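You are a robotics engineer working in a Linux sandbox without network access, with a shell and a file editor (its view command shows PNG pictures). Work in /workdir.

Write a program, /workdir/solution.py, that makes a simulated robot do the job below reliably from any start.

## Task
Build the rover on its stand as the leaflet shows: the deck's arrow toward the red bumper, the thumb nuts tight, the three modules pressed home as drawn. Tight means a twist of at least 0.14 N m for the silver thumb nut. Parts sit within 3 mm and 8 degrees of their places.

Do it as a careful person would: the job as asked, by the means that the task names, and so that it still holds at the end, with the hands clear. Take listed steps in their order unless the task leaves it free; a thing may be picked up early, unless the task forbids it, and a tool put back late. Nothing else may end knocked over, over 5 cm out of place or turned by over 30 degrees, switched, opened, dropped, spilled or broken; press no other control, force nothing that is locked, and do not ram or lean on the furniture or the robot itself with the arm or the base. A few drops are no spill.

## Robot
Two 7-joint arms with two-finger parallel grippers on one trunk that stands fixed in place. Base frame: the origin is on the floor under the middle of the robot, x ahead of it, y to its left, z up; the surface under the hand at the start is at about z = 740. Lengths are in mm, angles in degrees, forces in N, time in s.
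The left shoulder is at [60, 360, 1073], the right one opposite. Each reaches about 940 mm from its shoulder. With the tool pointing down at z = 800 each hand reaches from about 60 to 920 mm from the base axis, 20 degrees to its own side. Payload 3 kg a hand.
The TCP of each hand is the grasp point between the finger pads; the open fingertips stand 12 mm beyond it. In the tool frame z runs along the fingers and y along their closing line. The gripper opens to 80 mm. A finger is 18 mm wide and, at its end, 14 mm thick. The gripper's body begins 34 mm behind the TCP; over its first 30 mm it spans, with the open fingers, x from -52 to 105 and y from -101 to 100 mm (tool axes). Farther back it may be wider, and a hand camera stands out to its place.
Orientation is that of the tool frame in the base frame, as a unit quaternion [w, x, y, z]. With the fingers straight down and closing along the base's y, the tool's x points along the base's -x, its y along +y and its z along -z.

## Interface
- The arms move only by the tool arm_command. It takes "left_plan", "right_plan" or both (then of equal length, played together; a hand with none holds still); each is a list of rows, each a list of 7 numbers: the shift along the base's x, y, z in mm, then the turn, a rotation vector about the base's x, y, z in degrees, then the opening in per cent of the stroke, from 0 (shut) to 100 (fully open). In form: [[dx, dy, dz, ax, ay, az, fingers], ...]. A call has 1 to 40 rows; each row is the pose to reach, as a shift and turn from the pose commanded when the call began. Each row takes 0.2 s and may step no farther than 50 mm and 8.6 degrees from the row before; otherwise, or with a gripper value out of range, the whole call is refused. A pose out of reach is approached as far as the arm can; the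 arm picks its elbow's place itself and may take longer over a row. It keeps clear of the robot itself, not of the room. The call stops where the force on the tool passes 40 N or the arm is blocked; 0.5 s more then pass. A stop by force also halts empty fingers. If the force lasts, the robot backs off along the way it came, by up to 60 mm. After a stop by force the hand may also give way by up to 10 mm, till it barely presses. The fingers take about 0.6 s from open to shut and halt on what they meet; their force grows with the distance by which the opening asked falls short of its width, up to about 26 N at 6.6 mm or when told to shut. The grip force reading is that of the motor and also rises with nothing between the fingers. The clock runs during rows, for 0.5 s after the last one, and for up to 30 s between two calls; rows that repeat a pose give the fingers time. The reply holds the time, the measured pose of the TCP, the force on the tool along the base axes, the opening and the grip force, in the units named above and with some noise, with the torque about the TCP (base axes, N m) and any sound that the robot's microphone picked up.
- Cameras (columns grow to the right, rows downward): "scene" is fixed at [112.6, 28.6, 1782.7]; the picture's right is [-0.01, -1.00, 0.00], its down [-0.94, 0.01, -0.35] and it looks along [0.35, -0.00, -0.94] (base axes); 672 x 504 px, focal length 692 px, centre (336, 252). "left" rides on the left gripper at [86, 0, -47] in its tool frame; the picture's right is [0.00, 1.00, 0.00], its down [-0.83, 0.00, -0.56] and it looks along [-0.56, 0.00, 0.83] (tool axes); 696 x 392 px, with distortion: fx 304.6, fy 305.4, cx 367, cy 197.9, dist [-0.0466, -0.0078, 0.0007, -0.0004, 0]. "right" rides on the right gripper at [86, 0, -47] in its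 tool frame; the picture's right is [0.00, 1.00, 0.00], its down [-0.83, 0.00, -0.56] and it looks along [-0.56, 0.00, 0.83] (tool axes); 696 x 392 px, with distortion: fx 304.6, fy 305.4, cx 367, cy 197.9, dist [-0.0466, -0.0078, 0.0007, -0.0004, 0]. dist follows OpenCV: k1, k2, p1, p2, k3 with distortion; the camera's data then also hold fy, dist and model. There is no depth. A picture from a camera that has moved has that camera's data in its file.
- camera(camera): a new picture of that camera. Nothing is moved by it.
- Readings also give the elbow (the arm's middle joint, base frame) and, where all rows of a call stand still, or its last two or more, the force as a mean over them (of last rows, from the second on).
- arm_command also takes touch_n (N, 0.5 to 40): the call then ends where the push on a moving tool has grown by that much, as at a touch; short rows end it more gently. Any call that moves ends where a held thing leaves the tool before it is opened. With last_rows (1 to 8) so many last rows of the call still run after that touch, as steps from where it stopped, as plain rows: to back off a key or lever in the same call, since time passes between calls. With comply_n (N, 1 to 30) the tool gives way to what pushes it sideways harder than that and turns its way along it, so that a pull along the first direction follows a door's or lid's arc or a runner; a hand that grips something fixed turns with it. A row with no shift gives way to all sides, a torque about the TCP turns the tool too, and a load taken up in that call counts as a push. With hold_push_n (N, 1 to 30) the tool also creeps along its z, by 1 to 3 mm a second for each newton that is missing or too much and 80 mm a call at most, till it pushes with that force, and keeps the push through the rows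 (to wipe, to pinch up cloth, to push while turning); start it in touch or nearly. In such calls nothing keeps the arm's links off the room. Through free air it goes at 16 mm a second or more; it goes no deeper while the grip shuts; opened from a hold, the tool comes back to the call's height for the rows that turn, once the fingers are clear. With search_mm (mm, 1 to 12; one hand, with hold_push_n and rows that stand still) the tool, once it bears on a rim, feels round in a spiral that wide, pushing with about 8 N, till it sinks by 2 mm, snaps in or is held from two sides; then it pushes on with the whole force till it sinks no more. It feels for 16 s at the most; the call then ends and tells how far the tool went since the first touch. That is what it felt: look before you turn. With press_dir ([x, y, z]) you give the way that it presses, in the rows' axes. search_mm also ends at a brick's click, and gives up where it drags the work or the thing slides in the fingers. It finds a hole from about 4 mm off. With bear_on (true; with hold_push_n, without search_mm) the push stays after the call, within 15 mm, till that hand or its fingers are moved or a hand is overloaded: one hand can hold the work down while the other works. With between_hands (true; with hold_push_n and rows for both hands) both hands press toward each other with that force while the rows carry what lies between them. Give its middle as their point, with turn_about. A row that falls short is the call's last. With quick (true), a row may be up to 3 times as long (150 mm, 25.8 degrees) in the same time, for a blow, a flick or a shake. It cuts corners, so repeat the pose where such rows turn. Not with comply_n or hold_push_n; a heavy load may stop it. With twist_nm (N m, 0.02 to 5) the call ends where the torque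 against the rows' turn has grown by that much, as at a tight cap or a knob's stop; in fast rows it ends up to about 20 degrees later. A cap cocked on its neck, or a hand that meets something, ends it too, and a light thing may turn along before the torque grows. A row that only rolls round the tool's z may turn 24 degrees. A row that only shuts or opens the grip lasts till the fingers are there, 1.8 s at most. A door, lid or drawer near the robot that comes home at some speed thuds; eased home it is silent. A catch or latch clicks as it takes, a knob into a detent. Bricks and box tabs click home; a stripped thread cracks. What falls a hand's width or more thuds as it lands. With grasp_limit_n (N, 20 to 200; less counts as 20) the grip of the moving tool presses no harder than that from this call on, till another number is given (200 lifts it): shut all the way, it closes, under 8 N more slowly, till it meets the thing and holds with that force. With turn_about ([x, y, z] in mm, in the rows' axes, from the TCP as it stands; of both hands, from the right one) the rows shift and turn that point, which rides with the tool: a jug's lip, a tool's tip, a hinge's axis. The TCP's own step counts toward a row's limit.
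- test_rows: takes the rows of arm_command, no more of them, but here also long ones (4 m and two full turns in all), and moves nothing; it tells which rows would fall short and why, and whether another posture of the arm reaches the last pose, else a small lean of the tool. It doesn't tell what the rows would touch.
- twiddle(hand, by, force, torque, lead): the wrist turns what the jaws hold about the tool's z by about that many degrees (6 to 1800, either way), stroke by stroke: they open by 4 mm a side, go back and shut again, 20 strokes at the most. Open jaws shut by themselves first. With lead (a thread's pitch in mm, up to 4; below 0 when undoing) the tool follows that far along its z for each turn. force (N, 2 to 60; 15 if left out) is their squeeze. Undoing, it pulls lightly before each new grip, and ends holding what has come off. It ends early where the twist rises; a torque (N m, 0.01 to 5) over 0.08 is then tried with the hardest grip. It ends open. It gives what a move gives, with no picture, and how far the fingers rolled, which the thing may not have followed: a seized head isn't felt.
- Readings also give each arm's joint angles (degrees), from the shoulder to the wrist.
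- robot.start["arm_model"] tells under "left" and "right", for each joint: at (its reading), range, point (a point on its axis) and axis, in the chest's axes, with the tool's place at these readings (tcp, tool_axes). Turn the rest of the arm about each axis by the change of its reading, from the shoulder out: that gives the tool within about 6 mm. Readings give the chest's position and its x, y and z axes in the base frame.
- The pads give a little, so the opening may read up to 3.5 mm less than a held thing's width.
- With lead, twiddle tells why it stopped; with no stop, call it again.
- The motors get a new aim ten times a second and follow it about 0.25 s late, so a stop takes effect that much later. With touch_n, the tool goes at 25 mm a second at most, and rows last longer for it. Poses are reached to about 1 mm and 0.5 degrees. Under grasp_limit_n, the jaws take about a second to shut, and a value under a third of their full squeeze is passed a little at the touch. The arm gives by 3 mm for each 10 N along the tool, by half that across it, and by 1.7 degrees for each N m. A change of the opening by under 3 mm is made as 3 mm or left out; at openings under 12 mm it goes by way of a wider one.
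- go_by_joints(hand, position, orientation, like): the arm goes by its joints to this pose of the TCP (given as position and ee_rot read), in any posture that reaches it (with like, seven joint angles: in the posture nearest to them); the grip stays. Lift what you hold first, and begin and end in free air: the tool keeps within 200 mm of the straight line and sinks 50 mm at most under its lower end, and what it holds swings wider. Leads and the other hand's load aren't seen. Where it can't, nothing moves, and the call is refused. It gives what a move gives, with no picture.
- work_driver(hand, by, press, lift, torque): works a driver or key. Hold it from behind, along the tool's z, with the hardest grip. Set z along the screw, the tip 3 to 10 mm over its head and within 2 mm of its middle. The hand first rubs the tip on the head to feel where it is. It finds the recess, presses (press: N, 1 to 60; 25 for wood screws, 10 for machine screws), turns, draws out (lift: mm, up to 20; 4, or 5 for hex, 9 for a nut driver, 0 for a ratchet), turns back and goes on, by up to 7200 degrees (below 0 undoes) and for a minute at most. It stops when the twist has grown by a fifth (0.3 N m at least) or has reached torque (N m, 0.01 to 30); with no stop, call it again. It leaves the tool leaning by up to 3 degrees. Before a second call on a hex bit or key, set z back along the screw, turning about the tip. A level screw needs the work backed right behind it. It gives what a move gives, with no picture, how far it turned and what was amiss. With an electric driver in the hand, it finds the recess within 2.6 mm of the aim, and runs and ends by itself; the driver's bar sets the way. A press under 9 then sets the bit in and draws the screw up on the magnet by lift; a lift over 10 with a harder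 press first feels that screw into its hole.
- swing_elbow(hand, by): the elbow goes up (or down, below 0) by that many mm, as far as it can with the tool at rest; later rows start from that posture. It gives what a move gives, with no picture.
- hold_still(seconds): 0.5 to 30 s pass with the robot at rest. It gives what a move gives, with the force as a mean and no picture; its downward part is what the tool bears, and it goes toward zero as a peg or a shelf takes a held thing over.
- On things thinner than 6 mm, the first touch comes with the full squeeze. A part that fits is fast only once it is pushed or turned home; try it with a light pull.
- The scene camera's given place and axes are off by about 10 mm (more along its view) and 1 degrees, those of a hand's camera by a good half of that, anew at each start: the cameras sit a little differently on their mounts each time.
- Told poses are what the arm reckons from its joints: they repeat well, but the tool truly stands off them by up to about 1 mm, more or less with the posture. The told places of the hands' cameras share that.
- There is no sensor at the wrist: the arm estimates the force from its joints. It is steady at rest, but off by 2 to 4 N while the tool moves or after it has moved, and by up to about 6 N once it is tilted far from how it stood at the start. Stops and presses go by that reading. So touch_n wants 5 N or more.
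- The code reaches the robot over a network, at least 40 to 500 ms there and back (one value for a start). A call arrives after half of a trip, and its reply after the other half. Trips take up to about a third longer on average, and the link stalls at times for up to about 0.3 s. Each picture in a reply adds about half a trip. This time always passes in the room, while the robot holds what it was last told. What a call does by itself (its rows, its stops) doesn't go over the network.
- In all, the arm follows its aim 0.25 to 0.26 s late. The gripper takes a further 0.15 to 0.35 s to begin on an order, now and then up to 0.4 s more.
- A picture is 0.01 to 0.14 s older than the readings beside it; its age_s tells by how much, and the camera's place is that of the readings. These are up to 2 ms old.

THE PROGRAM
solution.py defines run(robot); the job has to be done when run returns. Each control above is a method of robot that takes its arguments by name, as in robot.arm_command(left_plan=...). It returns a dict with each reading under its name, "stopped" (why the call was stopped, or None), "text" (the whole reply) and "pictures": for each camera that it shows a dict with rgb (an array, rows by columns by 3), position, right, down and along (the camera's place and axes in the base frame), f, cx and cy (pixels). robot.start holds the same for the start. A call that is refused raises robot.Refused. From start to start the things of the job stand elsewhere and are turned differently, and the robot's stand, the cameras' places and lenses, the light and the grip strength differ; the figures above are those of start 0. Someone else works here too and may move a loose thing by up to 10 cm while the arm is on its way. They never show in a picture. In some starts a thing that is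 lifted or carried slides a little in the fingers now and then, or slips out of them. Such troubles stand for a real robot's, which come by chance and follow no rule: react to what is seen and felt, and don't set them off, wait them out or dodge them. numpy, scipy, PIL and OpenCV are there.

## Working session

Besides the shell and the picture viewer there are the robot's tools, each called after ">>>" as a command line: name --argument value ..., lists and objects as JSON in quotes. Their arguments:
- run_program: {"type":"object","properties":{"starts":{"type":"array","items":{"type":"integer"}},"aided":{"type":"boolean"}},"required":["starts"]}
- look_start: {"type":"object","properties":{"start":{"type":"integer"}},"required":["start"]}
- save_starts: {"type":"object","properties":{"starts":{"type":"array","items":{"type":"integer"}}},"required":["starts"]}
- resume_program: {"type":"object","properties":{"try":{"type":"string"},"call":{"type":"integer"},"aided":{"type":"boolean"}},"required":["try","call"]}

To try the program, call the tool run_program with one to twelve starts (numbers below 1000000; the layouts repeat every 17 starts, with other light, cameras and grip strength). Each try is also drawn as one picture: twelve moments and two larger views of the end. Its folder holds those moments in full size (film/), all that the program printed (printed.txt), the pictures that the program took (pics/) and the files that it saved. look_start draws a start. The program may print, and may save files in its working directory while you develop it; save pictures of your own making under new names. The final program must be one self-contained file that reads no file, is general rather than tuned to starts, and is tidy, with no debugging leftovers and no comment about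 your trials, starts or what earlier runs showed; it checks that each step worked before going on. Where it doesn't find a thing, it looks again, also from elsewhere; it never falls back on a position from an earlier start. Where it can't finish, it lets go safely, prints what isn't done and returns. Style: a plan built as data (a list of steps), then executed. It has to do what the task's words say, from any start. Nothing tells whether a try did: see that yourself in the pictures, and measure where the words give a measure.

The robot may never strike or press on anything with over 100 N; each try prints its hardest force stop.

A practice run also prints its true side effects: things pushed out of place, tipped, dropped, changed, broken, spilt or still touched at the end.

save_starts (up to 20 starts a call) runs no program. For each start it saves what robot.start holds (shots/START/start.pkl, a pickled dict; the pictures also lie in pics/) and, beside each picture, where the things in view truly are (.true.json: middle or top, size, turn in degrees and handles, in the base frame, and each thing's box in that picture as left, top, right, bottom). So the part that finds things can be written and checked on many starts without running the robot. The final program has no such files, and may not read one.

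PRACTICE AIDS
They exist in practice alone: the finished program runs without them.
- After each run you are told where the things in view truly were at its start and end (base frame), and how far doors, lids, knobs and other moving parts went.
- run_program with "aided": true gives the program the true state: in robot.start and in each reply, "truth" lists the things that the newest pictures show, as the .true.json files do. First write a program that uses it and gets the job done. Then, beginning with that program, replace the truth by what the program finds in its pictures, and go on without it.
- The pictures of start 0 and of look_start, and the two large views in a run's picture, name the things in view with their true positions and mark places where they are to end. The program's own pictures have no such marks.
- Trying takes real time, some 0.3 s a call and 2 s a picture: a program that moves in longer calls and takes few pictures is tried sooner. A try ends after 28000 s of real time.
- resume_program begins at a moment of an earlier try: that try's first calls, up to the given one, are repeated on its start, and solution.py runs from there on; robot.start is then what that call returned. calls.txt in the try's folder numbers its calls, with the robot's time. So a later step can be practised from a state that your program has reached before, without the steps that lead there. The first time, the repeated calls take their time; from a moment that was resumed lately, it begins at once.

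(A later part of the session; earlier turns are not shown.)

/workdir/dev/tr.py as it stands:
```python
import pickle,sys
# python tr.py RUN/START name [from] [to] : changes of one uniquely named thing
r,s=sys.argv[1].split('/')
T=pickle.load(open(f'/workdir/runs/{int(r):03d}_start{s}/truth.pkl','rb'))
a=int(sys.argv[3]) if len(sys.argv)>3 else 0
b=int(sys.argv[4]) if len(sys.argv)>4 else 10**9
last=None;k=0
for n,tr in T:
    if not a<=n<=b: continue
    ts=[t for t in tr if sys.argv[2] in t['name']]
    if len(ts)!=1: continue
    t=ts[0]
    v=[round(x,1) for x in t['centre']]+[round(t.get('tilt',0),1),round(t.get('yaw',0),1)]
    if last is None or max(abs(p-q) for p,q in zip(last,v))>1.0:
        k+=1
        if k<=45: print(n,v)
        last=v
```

```bash
cd /workdir/dev; cat src/f_arm.py; cat src/i_hands.py
```

```text
# ---------------------------------------------------------------- the arms

class Linkage:
    """The kinematics of one arm, for many postures at once."""

    def __init__(self, start, side):
        model, chest = start["arm_model"][side], pose(start["chest position"], np.transpose(start["chest axes"]))
        self.zero, self.points = np.array(model["at"]), outward(chest, model["point"])
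        self.axes = unit(model["axis"]) @ chest[:3, :3].T
        self.tool = tool_pose(start, side)
        self.low, self.high = np.array(model["range"], float).T
        self.low[3], self.low[5], self.high[3] = 27, -26, 176

    def forward(self, joints):
        """Tool poses, wrist places, and how the tools move with each joint (in units of 200 mm and of radians)."""
        axes, at, spins, pivots = np.eye(3)[None], np.zeros((len(joints), 3)), [], []
        for axis, point, change in zip(self.axes, self.points, np.radians(joints - self.zero).T[..., None, None]):
            pivots.append(at + axes @ point)
            cross = np.cross(np.eye(3), axis)
            axes = axes @ (np.eye(3) + np.sin(change) * cross + (1 - np.cos(change)) * (cross @ cross))
            spins.append(axes @ axis)
            at = pivots[-1] - axes @ point
        tools, spins = pose(at, axes) @ self.tool, np.stack(spins, 1)
        sweeps = np.cross(spins, tools[:, None, :3, 3] - np.stack(pivots, 1)) / 200
        return tools, pivots[5], np.concatenate([sweeps, spins], 2)

    def solve(self, tools):
        """Elbow-up postures for tool poses, their wrist places, and their strain: from 0, infinite out of reach."""
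        wrists = tools[:, :3, 3] - 200 * tools[:, :3, 2] - self.points[0]
        bearing = np.degrees(np.arctan2(wrists[:, 1], wrists[:, 0]))
        yaw = np.degrees(np.arctan2(-tools[:, 1, 0] - tools[:, 0, 1], tools[:, 1, 1] - tools[:, 0, 0]))
        way = np.sign(self.axes[0, 2])
        joints = np.tile([0.0, 15, 0, 120, 0, 45, 0], (len(tools), 1))
        joints[:, 0], joints[:, 6] = way * bearing, way * (bearing - yaw)
        ease = np.array([1, 1, 0.05, 1, 1, 1, 1])[:, None]
        for _ in range(10):
            reached, wrists, rates = self.forward(joints)
            miss = difference(reached, tools) / np.repeat([200, np.degrees(1)], 3)
            push = np.linalg.solve(rates.swapaxes(1, 2) @ (ease * rates) + 1e-3 * np.eye(6), miss[..., None])
            change = np.degrees(ease * rates @ push)[..., 0]
            joints += change * np.minimum(1, 25 / (abs(change).max(1, keepdims=True) + 1e-9))
        middle = (self.low[6] + self.high[6]) / 2
        joints[:, 6] = (joints[:, 6] - middle + 180) % 360 + middle - 180
        room = np.minimum(joints - self.low, self.high - joints).min(1)
        strain = ramp(room, 25, 6) ** 2 + ramp(abs(joints[:, 4]), 45, 130) + ramp(abs(joints[:, 2]), 10, 30)
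        fine = (room > 6) & (length(miss) < 0.01) & (abs(joints[:, 4]) < 130) & (abs(joints[:, 2]) < 30)
        return joints, wrists, np.where(fine, strain, np.inf)


def tool_pose(readings, side):
    w, x, y, z = readings[side + "_ee_rot"]
    return pose(readings[side + "_position"], Rotation.from_quat([x, y, z, w]).as_matrix())


def tool_axes(yaw, lean=0):
    """Fingers down; the camera looks toward yaw, and more steeply as lean grows."""
    return turn(yaw * Z) @ turn((180 + lean) * Y)


def backed_off(tools, far):
    return tools @ pose(-far * Z)


class Setback(Exception):
    """Something didn't go as planned and has to be tried anew, after a look round the spot if one is given."""

    def __init__(self, message, spot=None):
        super().__init__(message)
        self.spot = spot


class Arm:
    """One arm with its hand, its camera and what it holds. Its poses are in the frame that it has been given."""

    def __init__(self, robot, side):
        self.robot, self.side, self.outside = robot, side, 1 if side == "left" else -1
        self.linkage = Linkage(robot.start, side)
        self.reply, self.commanded, self.jaws = robot.start, tool_pose(robot.start, side), STROKE
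        self.mount = inverse(self.commanded) @ camera_pose(robot.start["pictures"][side])
        self.frame, self.correction = np.eye(4), np.eye(4)
        self.load, self.held, self.barred, self.snapped = None, np.eye(4), [], False

    def reading(self, name):
        return np.array(self.reply[f"{self.side}_{name}"], float)

    @property
    def tool(self):
        return inverse(self.frame) @ tool_pose(self.reply, self.side)

    @property
    def aim(self):
        return inverse(self.frame) @ self.commanded

    def strain(self, tools):
        """How awkward these tool poses are for this arm; infinite where it can't take them."""
        _, wrists, strain = self.linkage.solve(self.frame @ tools)
        ends = np.array([wrists, (self.frame @ tools)[:, :3, 3]])
        crossing = np.max(-self.outside * ends[..., 1], 0)
        other_arm = length(ends[..., :2] - self.linkage.points[0, :2] * (1, -1)).min(0)
        folded = length(wrists - self.linkage.points[1])
        along, _, high = inward(self.frame, wrists).T
        fine = (crossing < 280) & (high > 165) & (along < WALL - 95) & (other_arm > 235) & (wrists[:, 0] > 120)
        strain = strain + ramp(crossing, 0, 280) ** 2 + ramp(high, 215, 165) + ramp(other_arm, 300, 235)
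        strain += ramp(folded, 280, 220) + ramp(wrists[:, 0], 200, 120)
        for mm, degrees in (apart(refused, tools) for refused in self.barred):
            strain += 6 * ramp(mm, 160, 80) * ramp(degrees, 60, 15)
        return np.where(fine, strain, np.inf)

    def play(self, poses, jaws=None, **guards):
        """Takes the tool through poses, with one opening or one for each; tells whether it went all the way."""
        openings = np.broadcast_to(np.clip(self.jaws if jaws is None else jaws, 0, STROKE), len(poses))
        for first in range(0, len(poses), 40):
            part = self.frame @ np.array(poses[first:first + 40])
            rows = np.c_[difference(self.commanded, part), 100 * openings[first:first + 40] / STROKE]
            self.reply = self.robot.arm_command(**{f"{self.side}_plan": rows.tolist()}, **guards)
            self.commanded, self.jaws = part[-1], rows[-1, 6] * STROKE / 100
            self.snapped |= self.heard("snap")
            short = "out of reach" in self.reply["text"]
            if short:
                self.barred.append(poses[-1])
            if short or self.reply["stopped"]:
                self.commanded = tool_pose(self.reply, self.side)
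                return False
        return True

    def slide(self, goal, step=35, **guards):
        """Goes straight to a pose, so many mm a row, and slower at the end."""
        six = difference(self.aim, goal)
        count = int(np.ceil(max(length(six[:3]) / step, length(six[3:]) / 7, 1)))
        shares = np.r_[np.arange(1, count), count - 0.3, count] / count
        return self.play(stepped(self.aim, shares[:, None] * six), **guards)

    def set_jaws(self, opening):
        if abs(opening - self.jaws) > 1:
            self.play([self.aim] * 2, opening)
        return self.reading("opening")

    def grip(self, limit=200):
        self.play([self.aim] * 2, 0, grasp_limit_n=limit)
        return self.reading("opening")

    def heard(self, sound):
        return any(line.startswith("heard") and sound in line for line in self.reply["text"].splitlines())

    def posture(self, goal):
        joints = self.linkage.solve((self.frame @ goal)[None])[0]
        return np.clip(joints[0], self.linkage.low + 2, self.linkage.high - 2)

    def swing(self, goal, like=None):
        """Goes to a pose by the joints, and ends with the elbow up; tells whether the robot found a way."""
        target, like = self.frame @ goal, self.posture(goal) if like is None else like
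        x, y, z, w = Rotation.from_matrix(target[:3, :3]).as_quat().tolist()
        try:
            self.reply = self.robot.go_by_joints(hand=self.side, position=target[:3, 3].tolist(),
                                                 orientation=[w, x, y, z], like=like.tolist())
        except self.robot.Refused:
            return False
        self.commanded = target
        if self.reply["stopped"] or max(apart(self.tool, goal)) > 4:
            self.commanded = tool_pose(self.reply, self.side)
            raise self.stoppage()
        return True

    def stoppage(self):
        why = f" ({self.reply['stopped']})" if self.reply["stopped"] else ""
        return Setback(f"the {self.side} hand didn't get all the way{why}")

    def cross(self, goal):
        """Swings to a pose, in short hops where the robot finds no long way; a pose that it won't take is barred."""
        if self.swing(goal):
            return True
        postures = np.linspace(self.reading("joint angles"), self.posture(goal), 6)[1:-1]
        for number, (hop, posture) in enumerate(zip(inverse(self.frame) @ self.linkage.forward(postures)[0], postures)):
            if (self.swing(hop, posture) or number < 2 and self.slide(hop, 20)) and self.swing(goal):
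                return True
        self.barred.append(goal)
        return False

    def settle(self, goal, within=0.3, **guards):
        """Creeps to a pose till the tool is measured there; the aim then differs by what the joints stick."""
        free = self.slide(goal, 6, **guards)
        for _ in range(4):
            miss = difference(self.tool, goal)
            if not free or length(self.reading("wrist_force")) > 9 or not within < length(miss[:3] * (1, 1, 0.5)) < 3:
                break
            free = self.play([stepped(self.aim, 0.7 * miss)])
        return free and apart(self.tool, goal)[0] < 2

    def sink(self, lowest, lag=2.6):
        """Lowers the tool to a height, or till it lags behind its aim, as it does by 3 mm for each 10 N."""
        free = self.tool[2, 3] - self.aim[2, 3]
        while self.tool[2, 3] > lowest and self.tool[2, 3] - self.aim[2, 3] < free + lag:
            if not self.slide(moved(self.aim, -np.clip(self.tool[2, 3] - lowest, 1, lag + 0.4) * Z), 3):
                break

    def eyes(self, tools):
        return (tools @ self.mount @ self.correction)[..., :3, 3]

    def viewpoint(self, spot, far, axes):
        """The tool pose, with these axes, from which the camera looks at a spot."""
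        camera = self.mount @ self.correction
        return pose(spot - axes @ outward(camera, (0, -0.1 * far, far)), axes)

    def pause(self, seconds):
        self.reply = self.robot.hold_still(seconds=seconds)

    def look(self):
        self.pause(0.5)
        picture = self.robot.camera(camera=self.side)["pictures"][self.side]
        return View(picture, self.mount, self.reading("opening")).placed(self.frame, self.correction)


# ---------------------------------------------------------------- moving, looking, taking and leaving

# Where each hand looks on its own side of the table: x, y, and the camera's yaw and lean.
SURVEY = [(150, -60, -70, 5), (380, -30, -60, 10), (360, -140, 0, 28), (200, -140, 0, 12), (50, -140, 0, 28),
          (20, 0, 80, -12), (180, -130, 90, 10), (330, 20, 100, 10), (370, 90, 160, 28), (210, 90, 180, 16),
          (50, 100, 180, 28), (230, -60, 170, 48)]
NEAR = (150, 190, 240)
# The most that the wrist reads under the weight of a part, the reading's error included.
HEAVIEST_PART = 7


def hand_points(arm, tools):
    """Points on the hand and its load, for each tool pose."""
    points = [carried(tools, PALM_SHELL), finger_points(tools, arm.reading("opening"))]
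    return np.concatenate(points + ([carried(tools @ arm.held, arm.load.kind.skin)] if arm.load else []), 1)


class Hands:
    """The two arms at the table, of which one works at a time."""

    def __init__(self, robot):
        self.arms, self.scene, self.working = [Arm(robot, "left"), Arm(robot, "right")], None, None
        self.refused = robot.Refused

    def rest_pose(self, arm):
        return inverse(arm.frame) @ pose((400, 400 * arm.outside, 1200), tool_axes(0))

    def lookout(self, arm, ahead=520, aside=220):
        return inverse(arm.frame) @ pose((ahead, aside * arm.outside, 1120), tool_axes(0, 18))

    def by_turn(self):
        """The arms, the one at work first."""
        return sorted(self.arms, key=lambda arm: arm is not self.working)

    def nearer_arm(self, spot):
        return max(self.arms, key=lambda arm: arm.outside * outward(arm.frame, spot)[1] + 160 * (arm is self.working))

    def retire(self):
        if self.working:
            self.travel(self.working, self.rest_pose(self.working))
        self.working = None

    def travel(self, arm, goal, opening=None):
        """Takes the hand up, across and down to a pose, as low as is clear of everything; the jaws are set aloft."""
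        if arm is not self.working:
            self.retire()
            self.working = arm
        relief, shares = self.scene.relief(arm.load).wider[15], np.linspace(0, 1, 30)[:, None]
        near = abs(arm.posture(goal) - arm.reading("joint angles")).max() < 12
        for rise in range(0, 260, 12):
            level = min(arm.aim[2, 3], goal[2, 3]) + rise
            first, last = (moved(end, max(level - end[2, 3], 0) * Z) for end in (arm.aim, goal))
            if near:
                way = stepped(first, shares * difference(first, last))
            else:
                joints = arm.reading("joint angles") + (arm.posture(first) - arm.posture(arm.aim) + 180) % 360 - 180
                way = inverse(arm.frame) @ arm.linkage.forward(joints + shares * (arm.posture(last) - joints))[0]
            if headroom(relief, hand_points(arm, way)).min() > (6 if near else 24):
                break
        free = apart(arm.aim, first)[0] < 1 or arm.slide(first, 25 if arm.load else 35)
        free = free and (arm.slide(last, 20) if near else arm.cross(last))
        if free and opening is not None:
            arm.set_jaws(opening)
        if not (free and (apart(last, goal)[0] < 1 or arm.slide(goal, 14))):
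            raise arm.stoppage()

    def observe(self, arm, spot, eyes=(), then=None, fars=NEAR, but=None):
        """A picture of a spot from where nothing hides it, and from another side than the given eyes."""
        tools = np.array([arm.viewpoint(spot, far, tool_axes(yaw, lean))
                          for far in fars for yaw in range(0, 360, 15) for lean in (-16, 0, 14, 28)])
        relief, sights = self.scene.relief(but), arm.eyes(tools) - spot
        costs = arm.strain(tools) + length(sights) / 60 + 3 * ramp(angle(sights, Z), 32, 60)
        costs += 20 * ramp(headroom(relief.wider[15], hand_points(arm, tools)), 25, 10)
        for shift in 8 * directions(6) * (1, 1, 0):
            costs += 0.6 * (clearance(relief, spot + shift + np.linspace(0.08, 0.9, 40)[:, None] * sights[:, None]) < 0)
        for eye in eyes:
            costs += 3 * ramp(angle(sights, eye - spot), 50, 10)
        postures = arm.linkage.solve(arm.frame @ tools)[0]
        costs += abs(postures - (arm.reading("joint angles") if then is None else arm.posture(then))).max(1) / 150
        if np.isinf(costs.min()):
            raise Setback(f"the {arm.side} hand can't get a look at the place")
        self.travel(arm, tools[costs.argmin()])
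        return arm.look()

    def look_round(self, spot, count, fars, but=None):
        arm, views = self.nearer_arm(spot), []
        arm.set_jaws(STROKE)
        for _ in range(count):
            views.append(self.observe(arm, spot, [view.eye for view in views], fars=fars, but=but))
        return views

    def sweep(self, arm, turned=0):
        """Pictures of one hand's side of the table."""
        views = []
        for x, y, yaw, lean in SURVEY:
            spot, leans = np.array([-arm.outside * x, y, 15]), lean + np.array([0, -8, 8, -16, 16, -28, 28])
            tools = np.array([arm.viewpoint(spot, 230, tool_axes(90 - arm.outside * yaw + turned + more, tilt))
                              for more in (0, 25, -25) for tilt in leans])
            clear = headroom(self.scene.relief().wider[15], hand_points(arm, tools)) > 25
            for tool in tools[clear & (arm.strain(tools) < 1.5)][:1]:
                self.travel(arm, tool)
                arm.set_jaws(STROKE)
                views.append(arm.look())
        return views

    def refind(self, thing, views):
        """Corrects a part's pose from new pictures; one that isn't there any more is struck off."""
        kind, others, relief = thing.kind, self.scene.bodies(thing), self.scene.relief(thing)
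        finding = confirm(kind, thing.pose, views, others)
        if not (finding and credible(finding) and finding.share > 0.62):
            finding = identify(thing.spot, [kind], views, others, relief) or finding
        lenient = kind.round or thing in self.scene.once_lost
        if not (finding and (credible(finding) or lenient and plausible(finding))):
            self.scene.lose(thing)
            raise Setback(f"the {kind.name} isn't where it was")
        thing.pose = likest(kind, thing.pose, at_rest(finding, views, others, relief).pose)

    def take(self, thing, transfer):
        """Looks at a part from two sides, grasps it as planned and lifts it."""
        arm, kind, planned, (_, tool, opening) = transfer.arm, thing.kind, thing.pose, transfer.pick
        ready = backed_off(tool, 50)
        views = [self.observe(arm, thing.spot, [arm.eyes(ready)], ready, but=thing)]
        arm.set_jaws(opening)
        self.travel(arm, ready)
        self.refind(thing, views + [arm.look()])
        shifts = np.array(list(itertools.product((0, -1, 1, -2, 2), (0, -0.8, 0.8), (0, -0.7, -1.4, -2.1))))
        tools = thing.pose @ inverse(planned) @ tool @ pose(shifts)
        relief = self.scene.relief(thing)
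        costs = crowding(relief, tools, opening) + pinching(relief, tools, transfer.width) + 0.6 * length(shifts)
        mm, degrees = apart(planned, thing.pose)
        if mm > 8 or degrees > 12 or np.isinf(costs.min()):
            raise Setback(f"the {kind.name} lies otherwise than it seemed")
        tool = tools[costs.argmin()]
        self.scene.shunned.append(tool)
        if not (arm.settle(backed_off(tool, 20), 0.7) and arm.settle(tool, 0.5, touch_n=14)):
            raise Setback(f"the fingers met something beside the {kind.name}", thing.spot)
        arm.load = thing
        width = arm.grip()
        arm.held = moved(transfer.held, inward(arm.tool, tools[0, :3, 3]) * (1, 0, 1))
        if not -3.6 < width - transfer.width < 1.5:
            self.let_go(arm, opening)
            raise Setback(f"the jaws missed the {kind.name}", thing.spot)
        self.lift(arm, way_out(kind, thing.pose, tool, width, relief), opening)
        self.scene.shunned.pop()

    def lift(self, arm, shift, opening):
        """Draws the load out and up, and weighs it on the way: where more than the part comes along, it is put back."""
        thing, start, out = arm.load, arm.aim, moved(arm.aim, shift)
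        for poses in (moved(start, np.array([0.3 * shift, 0.6 * shift, shift, shift + 5 * Z])),
                      moved(out, np.outer((12, 20), Z))):
            if not arm.play(poses):
                raise Setback(f"the {thing.kind.name} didn't come up", thing.spot)
            if arm.reading("wrist_force")[2] < -HEAVIEST_PART:
                arm.slide(out, 3)
                arm.slide(start, 3)
                self.let_go(arm, opening)
                raise Setback(f"something came up with the {thing.kind.name}", thing.spot)

    def let_go(self, arm, opening):
        """Opens the jaws and draws them back."""
        if arm.load:
            arm.load.pose, arm.load = arm.tool @ arm.held, None
        arm.set_jaws(opening)
        arm.play([backed_off(arm.aim, back) for back in (3, 8, 16, 27, 40, 50)])

    def study_load(self, arm):
        """Takes a picture and corrects from it how the load sits in the fingers."""
        view, kind = arm.look(), arm.load.kind
        if view.opening < 4:
            raise Setback(f"the {kind.name} has slipped out")
        others = [(shape, inverse(view.tool) @ where) for shape, where in self.scene.bodies(arm.load)]
        view.placed(view.told_tool, arm.correction)
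        arm.held = fit_held(kind, arm.held, view, others)
        return view.placed(arm.frame, arm.correction)

    def set_down(self, arm, put):
        """Stands the load on the bench, with the tool about as planned."""
        self.travel(arm, moved(put.tool, 22 * Z))
        self.study_load(arm)
        thing, relief = arm.load, self.scene.relief(arm.load)
        down = min(headroom(relief, outward(arm.aim @ arm.held, thing.kind.skin)) + 0.6,
                   headroom(relief, finger_points(arm.aim[None], put.opening))[0] - 0.5)
        arm.slide(moved(arm.aim, -down * Z), 5, touch_n=12)
        self.let_go(arm, put.opening)
        thing.pose = toppled(thing.kind, thing.pose, relief)

    def set_aside(self, arm):
        """Leaves the load, as it is held now, at a free place or else where it came from."""
        kind, relief = arm.load.kind, self.scene.relief(arm.load)
        stops = [(number, stop) for number, rest in enumerate(kind.steady_rests)
                 for stop in stops_for(kind, rest, arm.tool[:3, 3], relief, 40)]
        dislikes, stops = map(np.array, zip(*stops, (8, arm.load.pose)))
        tools = moved(stops @ inverse(arm.held), np.array([0, 2, 5, 9, 16])[:, None, None] * Z)
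        costs = slant(-tools[..., 2, 2]) + np.arange(5)[:, None] ** 1.5 + dislikes
        reach, = best_reaches(relief, [arm], tools.reshape(1, -1, 4, 4), arm.reading("opening")[None],
                              costs.reshape(1, -1))
        if np.isinf(reach.cost[0]):
            raise Setback(f"there is no place to set the {kind.name} down")
        self.set_down(arm, Reach(*(column[0] for column in reach)))

    def drag(self, thing):
        """Drags a part that no hand can grasp into the open, under the fingertips; tells whether there was a way."""
        way = best_drag(thing.kind, thing.pose, self.scene.relief(thing), self.by_turn())
        if way:
            _, arm, tool, opening, shift = way
            self.travel(arm, backed_off(tool, 50), opening)
            self.scene.shunned.append(tool)
            if arm.settle(moved(tool, 3.5 * Z), 0.7, touch_n=10):
                arm.sink(tool[2, 3] - 2, 1.2)
                arm.slide(moved(arm.aim, shift), 4, touch_n=14)
                thing.pose = moved(thing.pose, shift)
            arm.slide(moved(arm.tool, 4 * Z), 4)
            self.let_go(arm, opening)
        return bool(way)

    def recover(self):
        """After a setback: brings the working hand into free air, with nothing in it."""
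        arm = self.working
        if not arm:
            return
        arm.pause(1.5)
        if arm.load and arm.reading("opening") < 4:
            arm.load.pose = lowered(arm.load.kind, arm.tool @ arm.held, self.scene.relief(arm.load))
            self.scene.lose(arm.load)
            arm.load = None
        if arm.load and apart(arm.tool @ arm.held, arm.load.pose)[0] < 5:
            self.let_go(arm, arm.reading("opening") + 6)
        if headroom(self.scene.relief(arm.load).wider[15], hand_points(arm, arm.tool[None]))[0] < 20:
            arm.slide(moved(arm.tool, 45 * Z) if arm.load else backed_off(arm.tool, 35), 8)
        if arm.load:
            self.study_load(arm)
            self.set_aside(arm)

    def withdraw(self):
        """Leaves whatever is held on the bench, and takes the hands away."""
        for _ in range(3):
            try:
                self.recover()
                return self.retire()
            except (Setback, self.refused) as trouble:
                print(f"take the hands away: {trouble}")
```

```bash
cd /workdir/dev; ./L 31/269 1825 1875 | ./F | cut -c1-220
```

```text
#1825 . arm r 1 [456.6,27.4,864.0] F [-0.4,-0.1,33.3] op 18.8 31.5
#1825 push snap False above -0.5 F [-0.4 -0.1 33.3]
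#1826 . arm r 7 [456.4,27.2,864.2] F [-0.8,0.3,-0.4] op 18.8 31.1
#1827 . arm r 2 [456.5,27.3,864.2] F [-0.5,0.5,-1.2] op 31.7 0.0
#1828 . arm r 6 [456.0,26.9,914.6] F [0.4,0.7,-1.4] op 31.7 0.1
#1830 look
#1830 seat -0.4 0.1 0.1 -0.0 0.0 -0.3
#1830 confirm range sensor 0.32/0.70 1.3 -0.7 -0.9 2.6 -0.1 0.3
#1830 confirm range sensor 0.43/0.62 1.4 -0.7 -1.2 -1.5 0.8 0.5
#1830 confirm range sensor 0.39/0.52 1.4 -0.4 -0.8 0.5 1.8 0.5
#1830 STEP 27 press the range sensor sim 3241 real 4240 cpu 328
#1831 . go_ r 0 [457.3,32.3,922.0] F [0.3,1.9,0.0] op 31.7 0.2
#1832 . arm r 2 [457.4,32.2,922.1] F [0.4,1.8,0.0] op 0.0 24.2
#1833 . arm r 7 [458.3,32.5,890.6] F [-1.1,-2.6,11.1] op 0.0 24.4
#1833 settle False 1 0.0 0.4 3.8 0.1 -0.1 -0.2
#1833 PRINT press the range sensor: the right hand was stopped over the rover
#1835 . arm r 6 [458.2,32.7,925.9] F [-1.0,0.9,0.3] op 0.0 24.4
#1836 . arm r 2 [458.2,32.8,925.8] F [-1.0,1.0,0.3] op 79.9 0.1
#1837 . go_ r 0 [398.2,-0.0,958.2] F [-0.7,2.4,1.0] op 79.9 0.2
#1839 look
#1840 . go_ r 0 [409.4,57.3,958.7] F [-0.9,-0.9,1.1] op 79.9 0.1
#1842 look
#1843 . go_ r 0 [355.3,38.5,958.6] F [1.9,1.4,1.6] op 79.9 0.1
#1845 look
#1846 . go_ r 0 [453.3,31.0,983.8] F [-0.1,0.4,-0.2] op 79.9 0.1
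#1848 look
#1849 . go_ r 0 [461.8,29.5,983.6] F [-1.0,-0.5,-0.4] op 79.9 0.1
#1851 look
#1852 . go_ r 0 [459.7,37.4,983.8] F [0.6,2.0,-0.3] op 79.9 0.0
#1854 look
#1855 . go_ r 0 [457.9,32.0,921.9] F [0.0,1.9,1.5] op 79.9 0.1
#1856 . arm r 2 [457.9,32.4,921.8] F [-0.1,1.8,1.4] op 0.0 24.2
#1857 . arm r 7 [458.3,32.7,890.4] F [-2.0,-1.9,8.0] op 0.0 24.0
#1858 . arm r 1 [458.5,33.0,890.4] F [-1.3,-3.2,13.6] op 0.0 24.1
#1858 settle False 2 -0.5 0.6 3.6 0.2 0.1 -0.0
#1858 PRINT press the range sensor: the right hand was stopped over the rover
#1860 . arm r 7 [458.4,33.2,925.3] F [0.0,1.1,-2.7] op 0.0 24.6
#1861 . arm r 2 [458.4,33.3,925.5] F [0.1,1.2,-2.7] op 79.9 0.1
#1862 . go_ r 0 [398.5,0.4,958.5] F [0.4,0.3,0.4] op 79.9 0.1
#1864 look
#1865 . go_ r 0 [410.0,57.2,958.7] F [-0.2,0.2,-0.2] op 79.9 0.0
#1867 look
#1868 . go_ r 0 [355.5,38.4,958.6] F [2.1,0.7,1.5] op 79.9 0.1
#1870 look
#1871 . go_ r 0 [453.2,30.9,983.7] F [-0.1,-0.5,2.2] op 79.9 0.0
#1873 look
#1874 . go_ r 0 [462.1,29.6,983.4] F [-0.7,0.0,-0.9] op 79.9 0.0
```

```bash
cd /workdir/dev; ./L 31/269 1775 1825 | ./F | cut -c1-160
```

```text
#1776 look
#1777 . arm r 2 [390.4,5.0,1030.5] F [1.4,-1.0,0.6] op 79.5 0.1
#1779 look
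#1780 . go_ r 0 [407.4,-87.6,1012.3] F [-1.4,2.8,1.4] op 79.5 0.1
#1782 look
#1782 identify [ 4.3 -135.6 30. ] range sensor 0.65/0.73 (4.9,-145.3,18.6 t5)
#1782 TAKE range sensor (4.9,-145.3,18.6 t5) right c1.2 w18 op32/32 5/0 -> (0.0,-0.0,120.0 t0)
#1783 . go_ r 0 [280.8,35.2,836.8] F [-0.8,-0.4,2.1] op 79.5 0.1
#1785 look
#1786 . arm r 2 [280.8,35.3,836.8] F [-0.9,-0.3,2.0] op 32.3 0.0
#1787 . go_ r 0 [311.5,28.9,815.6] F [0.9,0.8,0.8] op 32.3 0.1
#1789 look
#1789 confirm range sensor 0.35/0.63 -0.3 0.2 -0.5 -0.1 -0.4 -0.3
#1789 refind -0.3 0.2 -0.5 -0.1 -0.4 -0.3
#1790 . arm r 7 [313.1,26.6,785.1] F [0.7,0.7,2.5] op 32.3 0.1
#1790 settle True 1 0.4 -0.2 -0.0 0.0 0.0 -0.0
#1791 . arm r 5 [314.3,25.0,765.7] F [0.2,1.9,2.2] op 32.3 0.1
#1792 . arm r 1 [314.1,25.8,764.5] F [0.2,1.4,2.3] op 32.3 0.0
#1793 . arm r 1 [314.4,25.0,765.9] F [-0.8,1.0,1.5] op 32.3 0.1
#1794 . arm r 1 [314.0,25.6,765.2] F [0.4,0.9,1.5] op 32.3 0.1
#1794 settle True 4 -0.2 -0.0 -0.0 0.0 0.0 -0.0
#1795 . arm r 2 [313.9,25.6,765.1] F [0.3,1.0,1.4] op 18.5 31.0
#1796 . arm r 4 [313.8,25.4,772.6] F [0.1,0.5,-0.8] op 18.5 30.4
#1797 . arm r 2 [313.7,25.3,787.8] F [1.0,0.5,0.5] op 18.5 31.3
#1798 . arm r 6 [313.2,25.3,908.3] F [-1.1,1.8,-1.0] op 18.5 31.1
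#1799 . go_ r 0 [457.5,28.9,907.7] F [-0.6,1.2,1.0] op 18.5 30.7
#1800 . arm r 3 [457.8,29.2,885.8] F [-1.3,0.9,2.8] op 18.5 31.2
#1802 look
#1802 held 0.0 0.9 -2.3 0.1 -0.2 0.2
#1802 seat -0.5 -0.3 0.0 -0.0 0.0 0.0
#1803 . arm r 4 [457.9,28.8,873.7] F [-1.2,1.4,0.2] op 18.5 31.2
#1804 . arm r 1 [457.0,29.0,873.5] F [-0.4,1.2,0.9] op 18.5 30.9
#1805 . arm r 1 [457.7,28.8,873.5] F [-0.2,1.5,0.5] op 18.5 30.9
#1805 settle True 3 -0.0 0.2 -0.0 -0.0 -0.1 0.2
#1806 . arm r 1 [457.6,28.4,871.9] F [-0.2,0.7,1.1] op 18.5 30.8
#1807 . arm r 1 [457.4,28.6,870.8] F [-0.8,0.6,0.9] op 18.5 31.1
#1808 . arm r 1 [457.5,28.1,869.3] F [-0.8,-0.1,0.5] op 18.5 31.8
#1809 . arm r 1 [456.4,28.3,868.4] F [-1.0,0.2,0.7] op 18.5 30.8
#1810 . arm r 1 [456.5,27.2,867.2] F [-0.6,0.7,1.4] op 18.5 30.9
#1811 . arm r 1 [456.5,27.3,866.0] F [-0.8,1.2,0.5] op 18.5 30.6
#1812 . arm r 1 [456.4,27.2,864.6] F [-0.2,1.1,0.4] op 18.5 31.0
#1813 . arm r 1 [456.5,27.2,864.5] F [-0.4,0.9,2.0] op 18.5 30.4
#1814 . arm r 1 [456.4,27.1,864.5] F [1.2,2.1,6.0] op 18.5 30.5
#1815 . arm r 1 [456.4,27.1,864.5] F [0.8,1.6,8.0] op 18.5 30.8
#1816 . arm r 1 [456.3,27.1,864.5] F [0.1,0.8,10.2] op 18.5 31.4
#1817 . arm r 1 [456.4,27.1,864.4] F [-0.9,-0.4,15.0] op 18.5 31.5
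#1818 . arm r 1 [456.4,27.2,864.4] F [-1.5,-1.2,16.7] op 18.5 31.1
#1819 . arm r 1 [456.4,27.1,864.4] F [-1.5,0.6,18.3] op 18.5 31.0
#1820 . arm r 1 [456.4,27.1,864.4] F [0.3,0.4,20.0] op 18.5 30.6
#1821 . arm r 1 [456.5,27.2,864.2] F [-0.3,-0.6,24.0] op 18.5 31.1
#1822 . arm r 1 [456.5,27.2,864.2] F [-1.5,-1.5,26.6] op 18.5 31.4
#1823 . arm r 1 [456.5,27.2,864.2] F [-1.3,0.5,28.0] op 18.5 31.6
#1824 . arm r 1 [456.5,27.2,864.2] F [0.5,0.4,29.6] op 18.5 31.1
#1825 . arm r 1 [456.6,27.4,864.0] F [-0.4,-0.1,33.3] op 18.8 31.5
#1825 push snap False above -0.5 F [-0.4 -0.1 33.3]
```

```bash
cd /workdir/dev; python tr.py 31/269 "range sensor" 1770 1860 | cut -c1-200; grep -h "push snap" ../runs/026_*/log.txt ../runs/027_*/log.txt ../runs/031_*/log.txt | awk '{print $4}' | sort | uniq -c
```

```text
1770 [314.0, 25.0, 763.0, 180, -55.0]
1839 [457.0, 28.0, 863.0, 180, -90.0]
     61 False
     80 True
```

```bash
cd /workdir/dev; cat tr.py; cat src/b_kit.py
```

```text
import pickle,sys
# python tr.py RUN/START name [from] [to] : changes of one uniquely named thing
r,s=sys.argv[1].split('/')
T=pickle.load(open(f'/workdir/runs/{int(r):03d}_start{s}/truth.pkl','rb'))
a=int(sys.argv[3]) if len(sys.argv)>3 else 0
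b=int(sys.argv[4]) if len(sys.argv)>4 else 10**9
last=None;k=0
for n,tr in T:
    if not a<=n<=b: continue
    ts=[t for t in tr if sys.argv[2] in t['name']]
    if len(ts)!=1: continue
    t=ts[0]
    v=[round(x,1) for x in t['centre']]+[round(t.get('tilt',0),1),round(t.get('yaw',0),1)]
    if last is None or max(abs(p-q) for p,q in zip(last,v))>1.0:
        k+=1
        if k<=45: print(n,v)
        last=v


# ---------------------------------------------------------------- the kit
# The kit's frame lies on the table under the middle of the chassis: x toward the bumper, z up.

TABLE_HEIGHT, WALL, LEAFLET_WIDTH = 740, 660, 420
MAT_TOP, PLATE_TOP, DECK_TOP = 8, 42, 69
CORNERS = [(-1, 1), (1, 1), (-1, -1), (1, -1)]
STUDS = [(40 * a, 36 * b) for a, b in CORNERS]
POCKETS = [(84 * a, 26 * b) for a, b in CORNERS]
BLOCKS = [(x, y) for x in (-280, -190) for y in (17.5, -92.5)]
HOLDERS = [(222, -95, 32), (285, -95, 47), (342, -95, 21.6)]
DECK_ON_RAILS = (255, 20, 23)

TABLE, MAT = box(PALE, (1220, 700, 30), (50, 137, -15)), box(PALE, (780, 280, MAT_TOP), (0, -55, MAT_TOP / 2))
BENCH = Shape([TABLE, MAT], step=6)
SHADE = Shape([box(DARK, (256, 128, 1), (0, 0, MAT_TOP))])
LEAFLET = Shape([box(MIXED, (LEAFLET_WIDTH + 10, 330, 6), (0, 0, 0))], step=10)
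CHASSIS = Shape(
    [box(PALE, (232, 92, 3), (0, 0, 40.5)), box(RED, (10, 79, 9), (120, 0, PLATE_TOP))]
    + [wall for x, y in POCKETS for wall in walls(DARK, (41.1, 35.1), 2, 6.2, (x, y, PLATE_TOP))]
    + walls(DARK, (37.1, 71.1), 2, 6.2, (0, 0, PLATE_TOP))
    + [rod(METAL, 4.5, 38, (x, y, PLATE_TOP + 19)) for x, y in STUDS], step=3)
BOARD = Shape(
    [box(DARK, (130, 70, 31), (0, 0, 23.5)), box(YELLOW, (85, 14, 0.1), (328, -183, MAT_TOP))]
    + [box(DARK, (35.8, 29.8, 22), (x, y, MAT_TOP + 11)) for x, y in BLOCKS]
    + [rod(DARK, 4.2, 6, (10 + 45 * k, -100, MAT_TOP + 3)) for k in range(4)]
    + [wall for x, y, long in HOLDERS for wall in walls(DARK, (6.2, long - 6), 3, 10, (x, y, MAT_TOP))], step=3)
FIXTURES = Shape(CHASSIS.solids + BOARD.solids, step=3)
RAILS = Shape([box(DARK, (9.8, 69.7, 12), (x, 20, MAT_TOP + 6)) for x in (195, 315)], step=3)

DRIVE = Shape([box(BLUE, (40, 34, 20), (0, 0, -0.7)), box(MIXED, (30, 16, 0.1), (0, -2, 9.3)),
               rod(DARK, 59.2, 9.6, (0, 28, 0), 1), rod(YELLOW, 49.2, 10, (0, 28, 0), 1)])
BATTERY = Shape([box(GREEN, (36, 70, 19), (0, 0, 0))] + [box(WHITE, (14.1, 60.2, 0.1), (x, 0, 9.5)) for x in (-8, 8)])
SPACER = Shape([rod(WHITE, 12.1, 23.8, (0, 0, 0)), rod(DARK, 5.4, 23.9, (0, 0, 0))], step=1.2)
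NUT = Shape([rod(METAL, 21.4, 9, (0, 0, 1.5)), rod(METAL, 12.5, 3, (0, 0, -4.5)), rod(DARK, 5.4, 12.1, (0, 0, 0))],
            step=1.5)
DECK = Shape([box(ORANGE, (199.4, 85.6, 3), (0, 0, -1.5)), box(DARK, (19.5, 21.5, 29.6), (0, 0, 14.8)),
              box(DARK, (9, 18.6, 39), (0, 0, 19.5)), box(DARK, (9, 44, 9), (80, 0, 4.5)),
              box(DARK, (9, 28.8, 9), (-78, 0, 4.5))] + [rod(MIXED, 6, 0.1, (x, y, 0)) for x, y in STUDS], step=3)
DRIVER = Shape([box(RED, (34, 40, 0.1), (0, 0, 0)), box(PALE, (34, 40, 1.5), (0, 0, -0.8)),
                box(RED, (34, 40, 0.1), (0, 0, -1.6)), box(DARK, (5.5, 25, 8), (0, 0, -5.6)),
                box(DARK, (15.6, 15.6, 9), (0, 3.1, 4.5))] + [rod(METAL, 6, 6.8, (x, -9, 3.4)) for x in (-12.5, 12.5)])
CONTROLLER = Shape([box(DARK, (21, 51, 1.3), (0, 0, -0.65)), box(DARK, (5.5, 40.4, 8), (0, 0, -5.3)),
                    box(METAL, (7.6, 5.6, 2.6), (0, 25.1, 1.3)), box(METAL, (3.8, 3, 0.8), (4, -9.2, 0.4)),
                    box(METAL, (13, 2.2, 0.1), (0, -14.2, 0)), box(METAL, (16, 3, 0.1), (0, 23.8, 0))]
                   + [box(METAL, (3.6, 4.3, 1.2), (x, 13.8, 0.6)) for x in (-4.1, 4.1)]
                   + [box(METAL, (2.4, 50, 0.6), (x, 0, 0.3)) for x in (-9.3, 9.3)], step=1.5)
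SONAR = Shape([box(WHITE, (12, 46, 22), (0, 0, 0)), box(DARK, (5.5, 14.6, 8), (0, 0, -15))]
              + [rod(METAL, 16, 6, (9, y, 0), 0) for y in (-13, 13)]
              + [rod(DARK, 13.4, 0.1, (12, y, 0), 0) for y in (-13, 13)])

STROKE, FINGERTIP = 80, 12.5
FINGER = Shape([box(DARK, (wide, thick, front - back), (0, thick / 2, (front + back) / 2)) for wide, thick, back, front
                in ((18, 14, -5.5, FINGERTIP), (20, 18, -12, -5.5), (21, 22, -18, -12), (21, 26, -34, -18))])
PALM = Shape([box(WHITE, (40, 202, 30), (0, 0, -49)), box(WHITE, (62, 204, 42), (0, 0, -85)),
              box(WHITE, (26, 30, 38), (-40, 0, -63)), box(DARK, (37, 44, 34), (88.5, 0, -66)),
              box(DARK, (56, 30, 30), (54, 0, -83)), rod(WHITE, 120, 130, (0, 0, -171))])


def finger_poses(opening):
    """Where the two fingers are in the tool frame."""
    return [pose(opening / 2 * Y), pose(-opening / 2 * Y, turn(180 * Z))]


# Two opposite faces that the jaws can hold: their middle, the size of the box that they bound, the axis
# across them, and how much less this grip is liked than the best one.
Grip = namedtuple("Grip", "centre size axis cost", defaults=[0])
Grasps = namedtuple("Grasps", "tools widths costs families")


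class Kind:
    """A sort of part: how it looks, where jaws hold it, which ways up it can rest, and which turns leave it alike."""

    def __init__(self, name, count, shape, grips, steady_rests, other_rests=(), alike=(0 * Z,)):
        self.name, self.count, self.shape, self.grips = name, count, shape, grips
        self.steady_rests, self.rests = unit(steady_rests), unit([steady_rests[0], *other_rests, *steady_rests[1:]])
        self.alike, self.round = pose(axes=turn(np.array(alike))), len(alike) > 2
        self.skin = np.concatenate(shape.rims)
        self.corners = self.skin[np.unique(np.argmax(self.skin @ directions(80).T, 0))]

    @cached_property
    def sketches(self):
        """For each direction of sight: edge points, their tangents, face points, their paints, and both weights."""
        shape, rows = self.shape, []
        points, normals, areas, colours = shape.faces(shape.step)
        for sight in SIGHTS:
            eye = shape.middle + 200 * sight
            shown = outline(shape, np.eye(4), eye)[0]
            drawn = length(np.cross(shape.edges[1][shown], sight))
            bare = shape.cast(eye, unit(points - eye))[0] > length(points - eye) - 0.05
            telling = bare * areas * abs(normals @ sight) * np.where(colours > METAL, 1, 0.12)
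            e, f = (np.searchsorted(np.cumsum(w), (np.arange(48) + 0.5) / 48 * w.sum()) for w in (drawn, telling))
            rows.append((shape.edges[0][shown[e]].T, shape.edges[1][shown[e]].T, points[f].T, colours[f],
                         drawn.sum(), telling.sum()))
        edges, tangents, faces, colours, drawn, telling = map(np.array, zip(*rows))
        return *map(np.float32, (edges, tangents, faces)), colours, drawn / drawn.mean(), telling / telling.mean()

    @cached_property
    def grasps(self):
        """Tool poses in the part's frame at which the pads hold it well and nothing else of the hand meets it."""
        found = []
        for grip in self.grips:
            across, half = np.eye(3)[grip.axis], np.array(grip.size) / 2 * (np.arange(3) != grip.axis)
            face = np.array(list(itertools.product(*(h * spaced(h, 1.5) for h in half))))
            width, step = grip.size[grip.axis], np.clip(half.max() / 5, 1.5, 4)
            shifts = np.array([(a * step, 0, b)
                               for a in range(-5, 6) for b in np.arange(-half.max() - 12, 4, 0.7 * step)])
            for degrees in np.arange(0, 360, 7.5):
                along = turn(degrees * across) @ np.roll(across, 1)
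                axes = np.c_[np.cross(across, along), across, along]
                pads = face @ axes - shifts[:, None]
                depth = np.minimum(9 - abs(pads[..., 0]), np.minimum(FINGERTIP - 0.5 - pads[..., 2], pads[..., 2] + 7))
                hold = np.minimum(ramp(depth, 0, 2.5).sum(1) / np.sum(length(face) < 7.5), 1)
                kept, hold = shifts[hold > 0.33], hold[hold > 0.33]
                skin = (self.skin[::2] - grip.centre) @ axes - kept[:, None]
                beside = np.maximum(abs(skin[..., 0]) - 10, skin[..., 2] - FINGERTIP)
                room = np.minimum(np.where(abs(skin[..., 1]) > width / 2 + 0.3, beside, 9), skin[..., 2] + 33).min(1)
                lever = (self.shape.middle - grip.centre) @ axes - kept - 4 * Z
                costs = (grip.cost + 3 * (1 - hold) ** 2 + 0.03 * abs(lever[:, 0]) + 0.01 * abs(lever[:, 2])
                         + ramp(room, 5, 1))
                tools, costs = pose(grip.centre + kept @ axes.T, axes)[room > 2], costs[room > 2]
                for flip in (0,) if self.round else (0, 180):
                    found.append((tools @ pose(axes=turn(flip * Z)), width + 0 * costs, costs, len(found) + 0 * costs))
        return Grasps(*(np.concatenate(column) for column in zip(*found)))


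SIGHTS = directions(160)
ROUND = [a * Z for a in range(0, 360, 15)]
KINDS = {kind.name: kind for kind in [
    Kind("deck", 1, DECK, [Grip((0, 0, 18), (19.5, 21.5, 22), 1), Grip((0, 0, 18), (19.5, 21.5, 22), 0, 0.3)], [Z]),
    Kind("wheel drive", 4, DRIVE,
         [Grip((0, 0, -0.7), (40, 34, 20), 0), Grip((0, 0, -0.7), (40, 34, 20), 2, 0.3)]
         + [Grip((x, 28, z), (14, 10, 14), 1, 1.0) for x, _, z in turn(np.outer(range(0, 360, 45), Y)) @ (21 * X)]
         + [Grip((0, 28, 0), (59.2, 10, 0), 0, 1.5), Grip((0, 28, 0), (0, 10, 59.2), 2, 1.5)],
         [(0, 0.44, 0.9), Y, -Y, (0.97, 0.24, 0), (-0.97, 0.24, 0), (0, 0.42, -0.91)]),
    Kind("battery", 1, BATTERY, [Grip((0, 0, 0), (36, 70, 19), 0), Grip((0, 0, 0), (36, 70, 19), 2, 0.3),
                                 Grip((0, 0, 0), (36, 70, 19), 1, 1)], [Z, X, -X, -Z, Y, -Y], [], [0 * Z, 180 * Z]),
    Kind("motor driver", 1, DRIVER, [Grip((0, 0, -0.8), (34, 40, 0), 0), Grip((0, 0, -0.8), (34, 40, 0), 1, 0.1),
                                     Grip((0, 3.1, 4.5), (15.6, 15.6, 9), 1, 0.6)],
         [Z, (0.5, 0, 0.87), (-0.5, 0, 0.87), -Z]),
    Kind("controller", 1, CONTROLLER, [Grip((0, 0, -0.6), (21, 51, 0), 0), Grip((0, 1.2, 0), (8, 53.4, 0), 1, 1.5),
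                                       Grip((0, 0, -5.3), (5.5, 40.4, 8), 1, 1)],
         [Z, (1, 0, 1), (-1, 0, 1), -Z]),
    Kind("range sensor", 1, SONAR, [Grip((0, 0, 0), (12, 46, 22), 1), Grip((3, 0, 0), (18, 16, 10), 0, 1),
                                    Grip((0, 0, -4), (5.5, 14.6, 30), 2, 1)], [X, Y, -Y, -X, -Z], [Z]),
    Kind("thumb nut", 4, NUT, [Grip((0, 0, 1.5), (0, 21.4, 9), 1), Grip((0, 0, 0), (9, 9, 12), 2, 0.5)],
         [Z, X, -Z], [], ROUND),
    Kind("spacer", 4, SPACER, [Grip((0, 0, 0), (0, 12, 24), 1), Grip((0, 0, 0), (8, 8, 24), 2, 0.5)], [Z, X], [],
         ROUND + [turn(half / 2) @ (180 * X) for half in ROUND]),
]}
```

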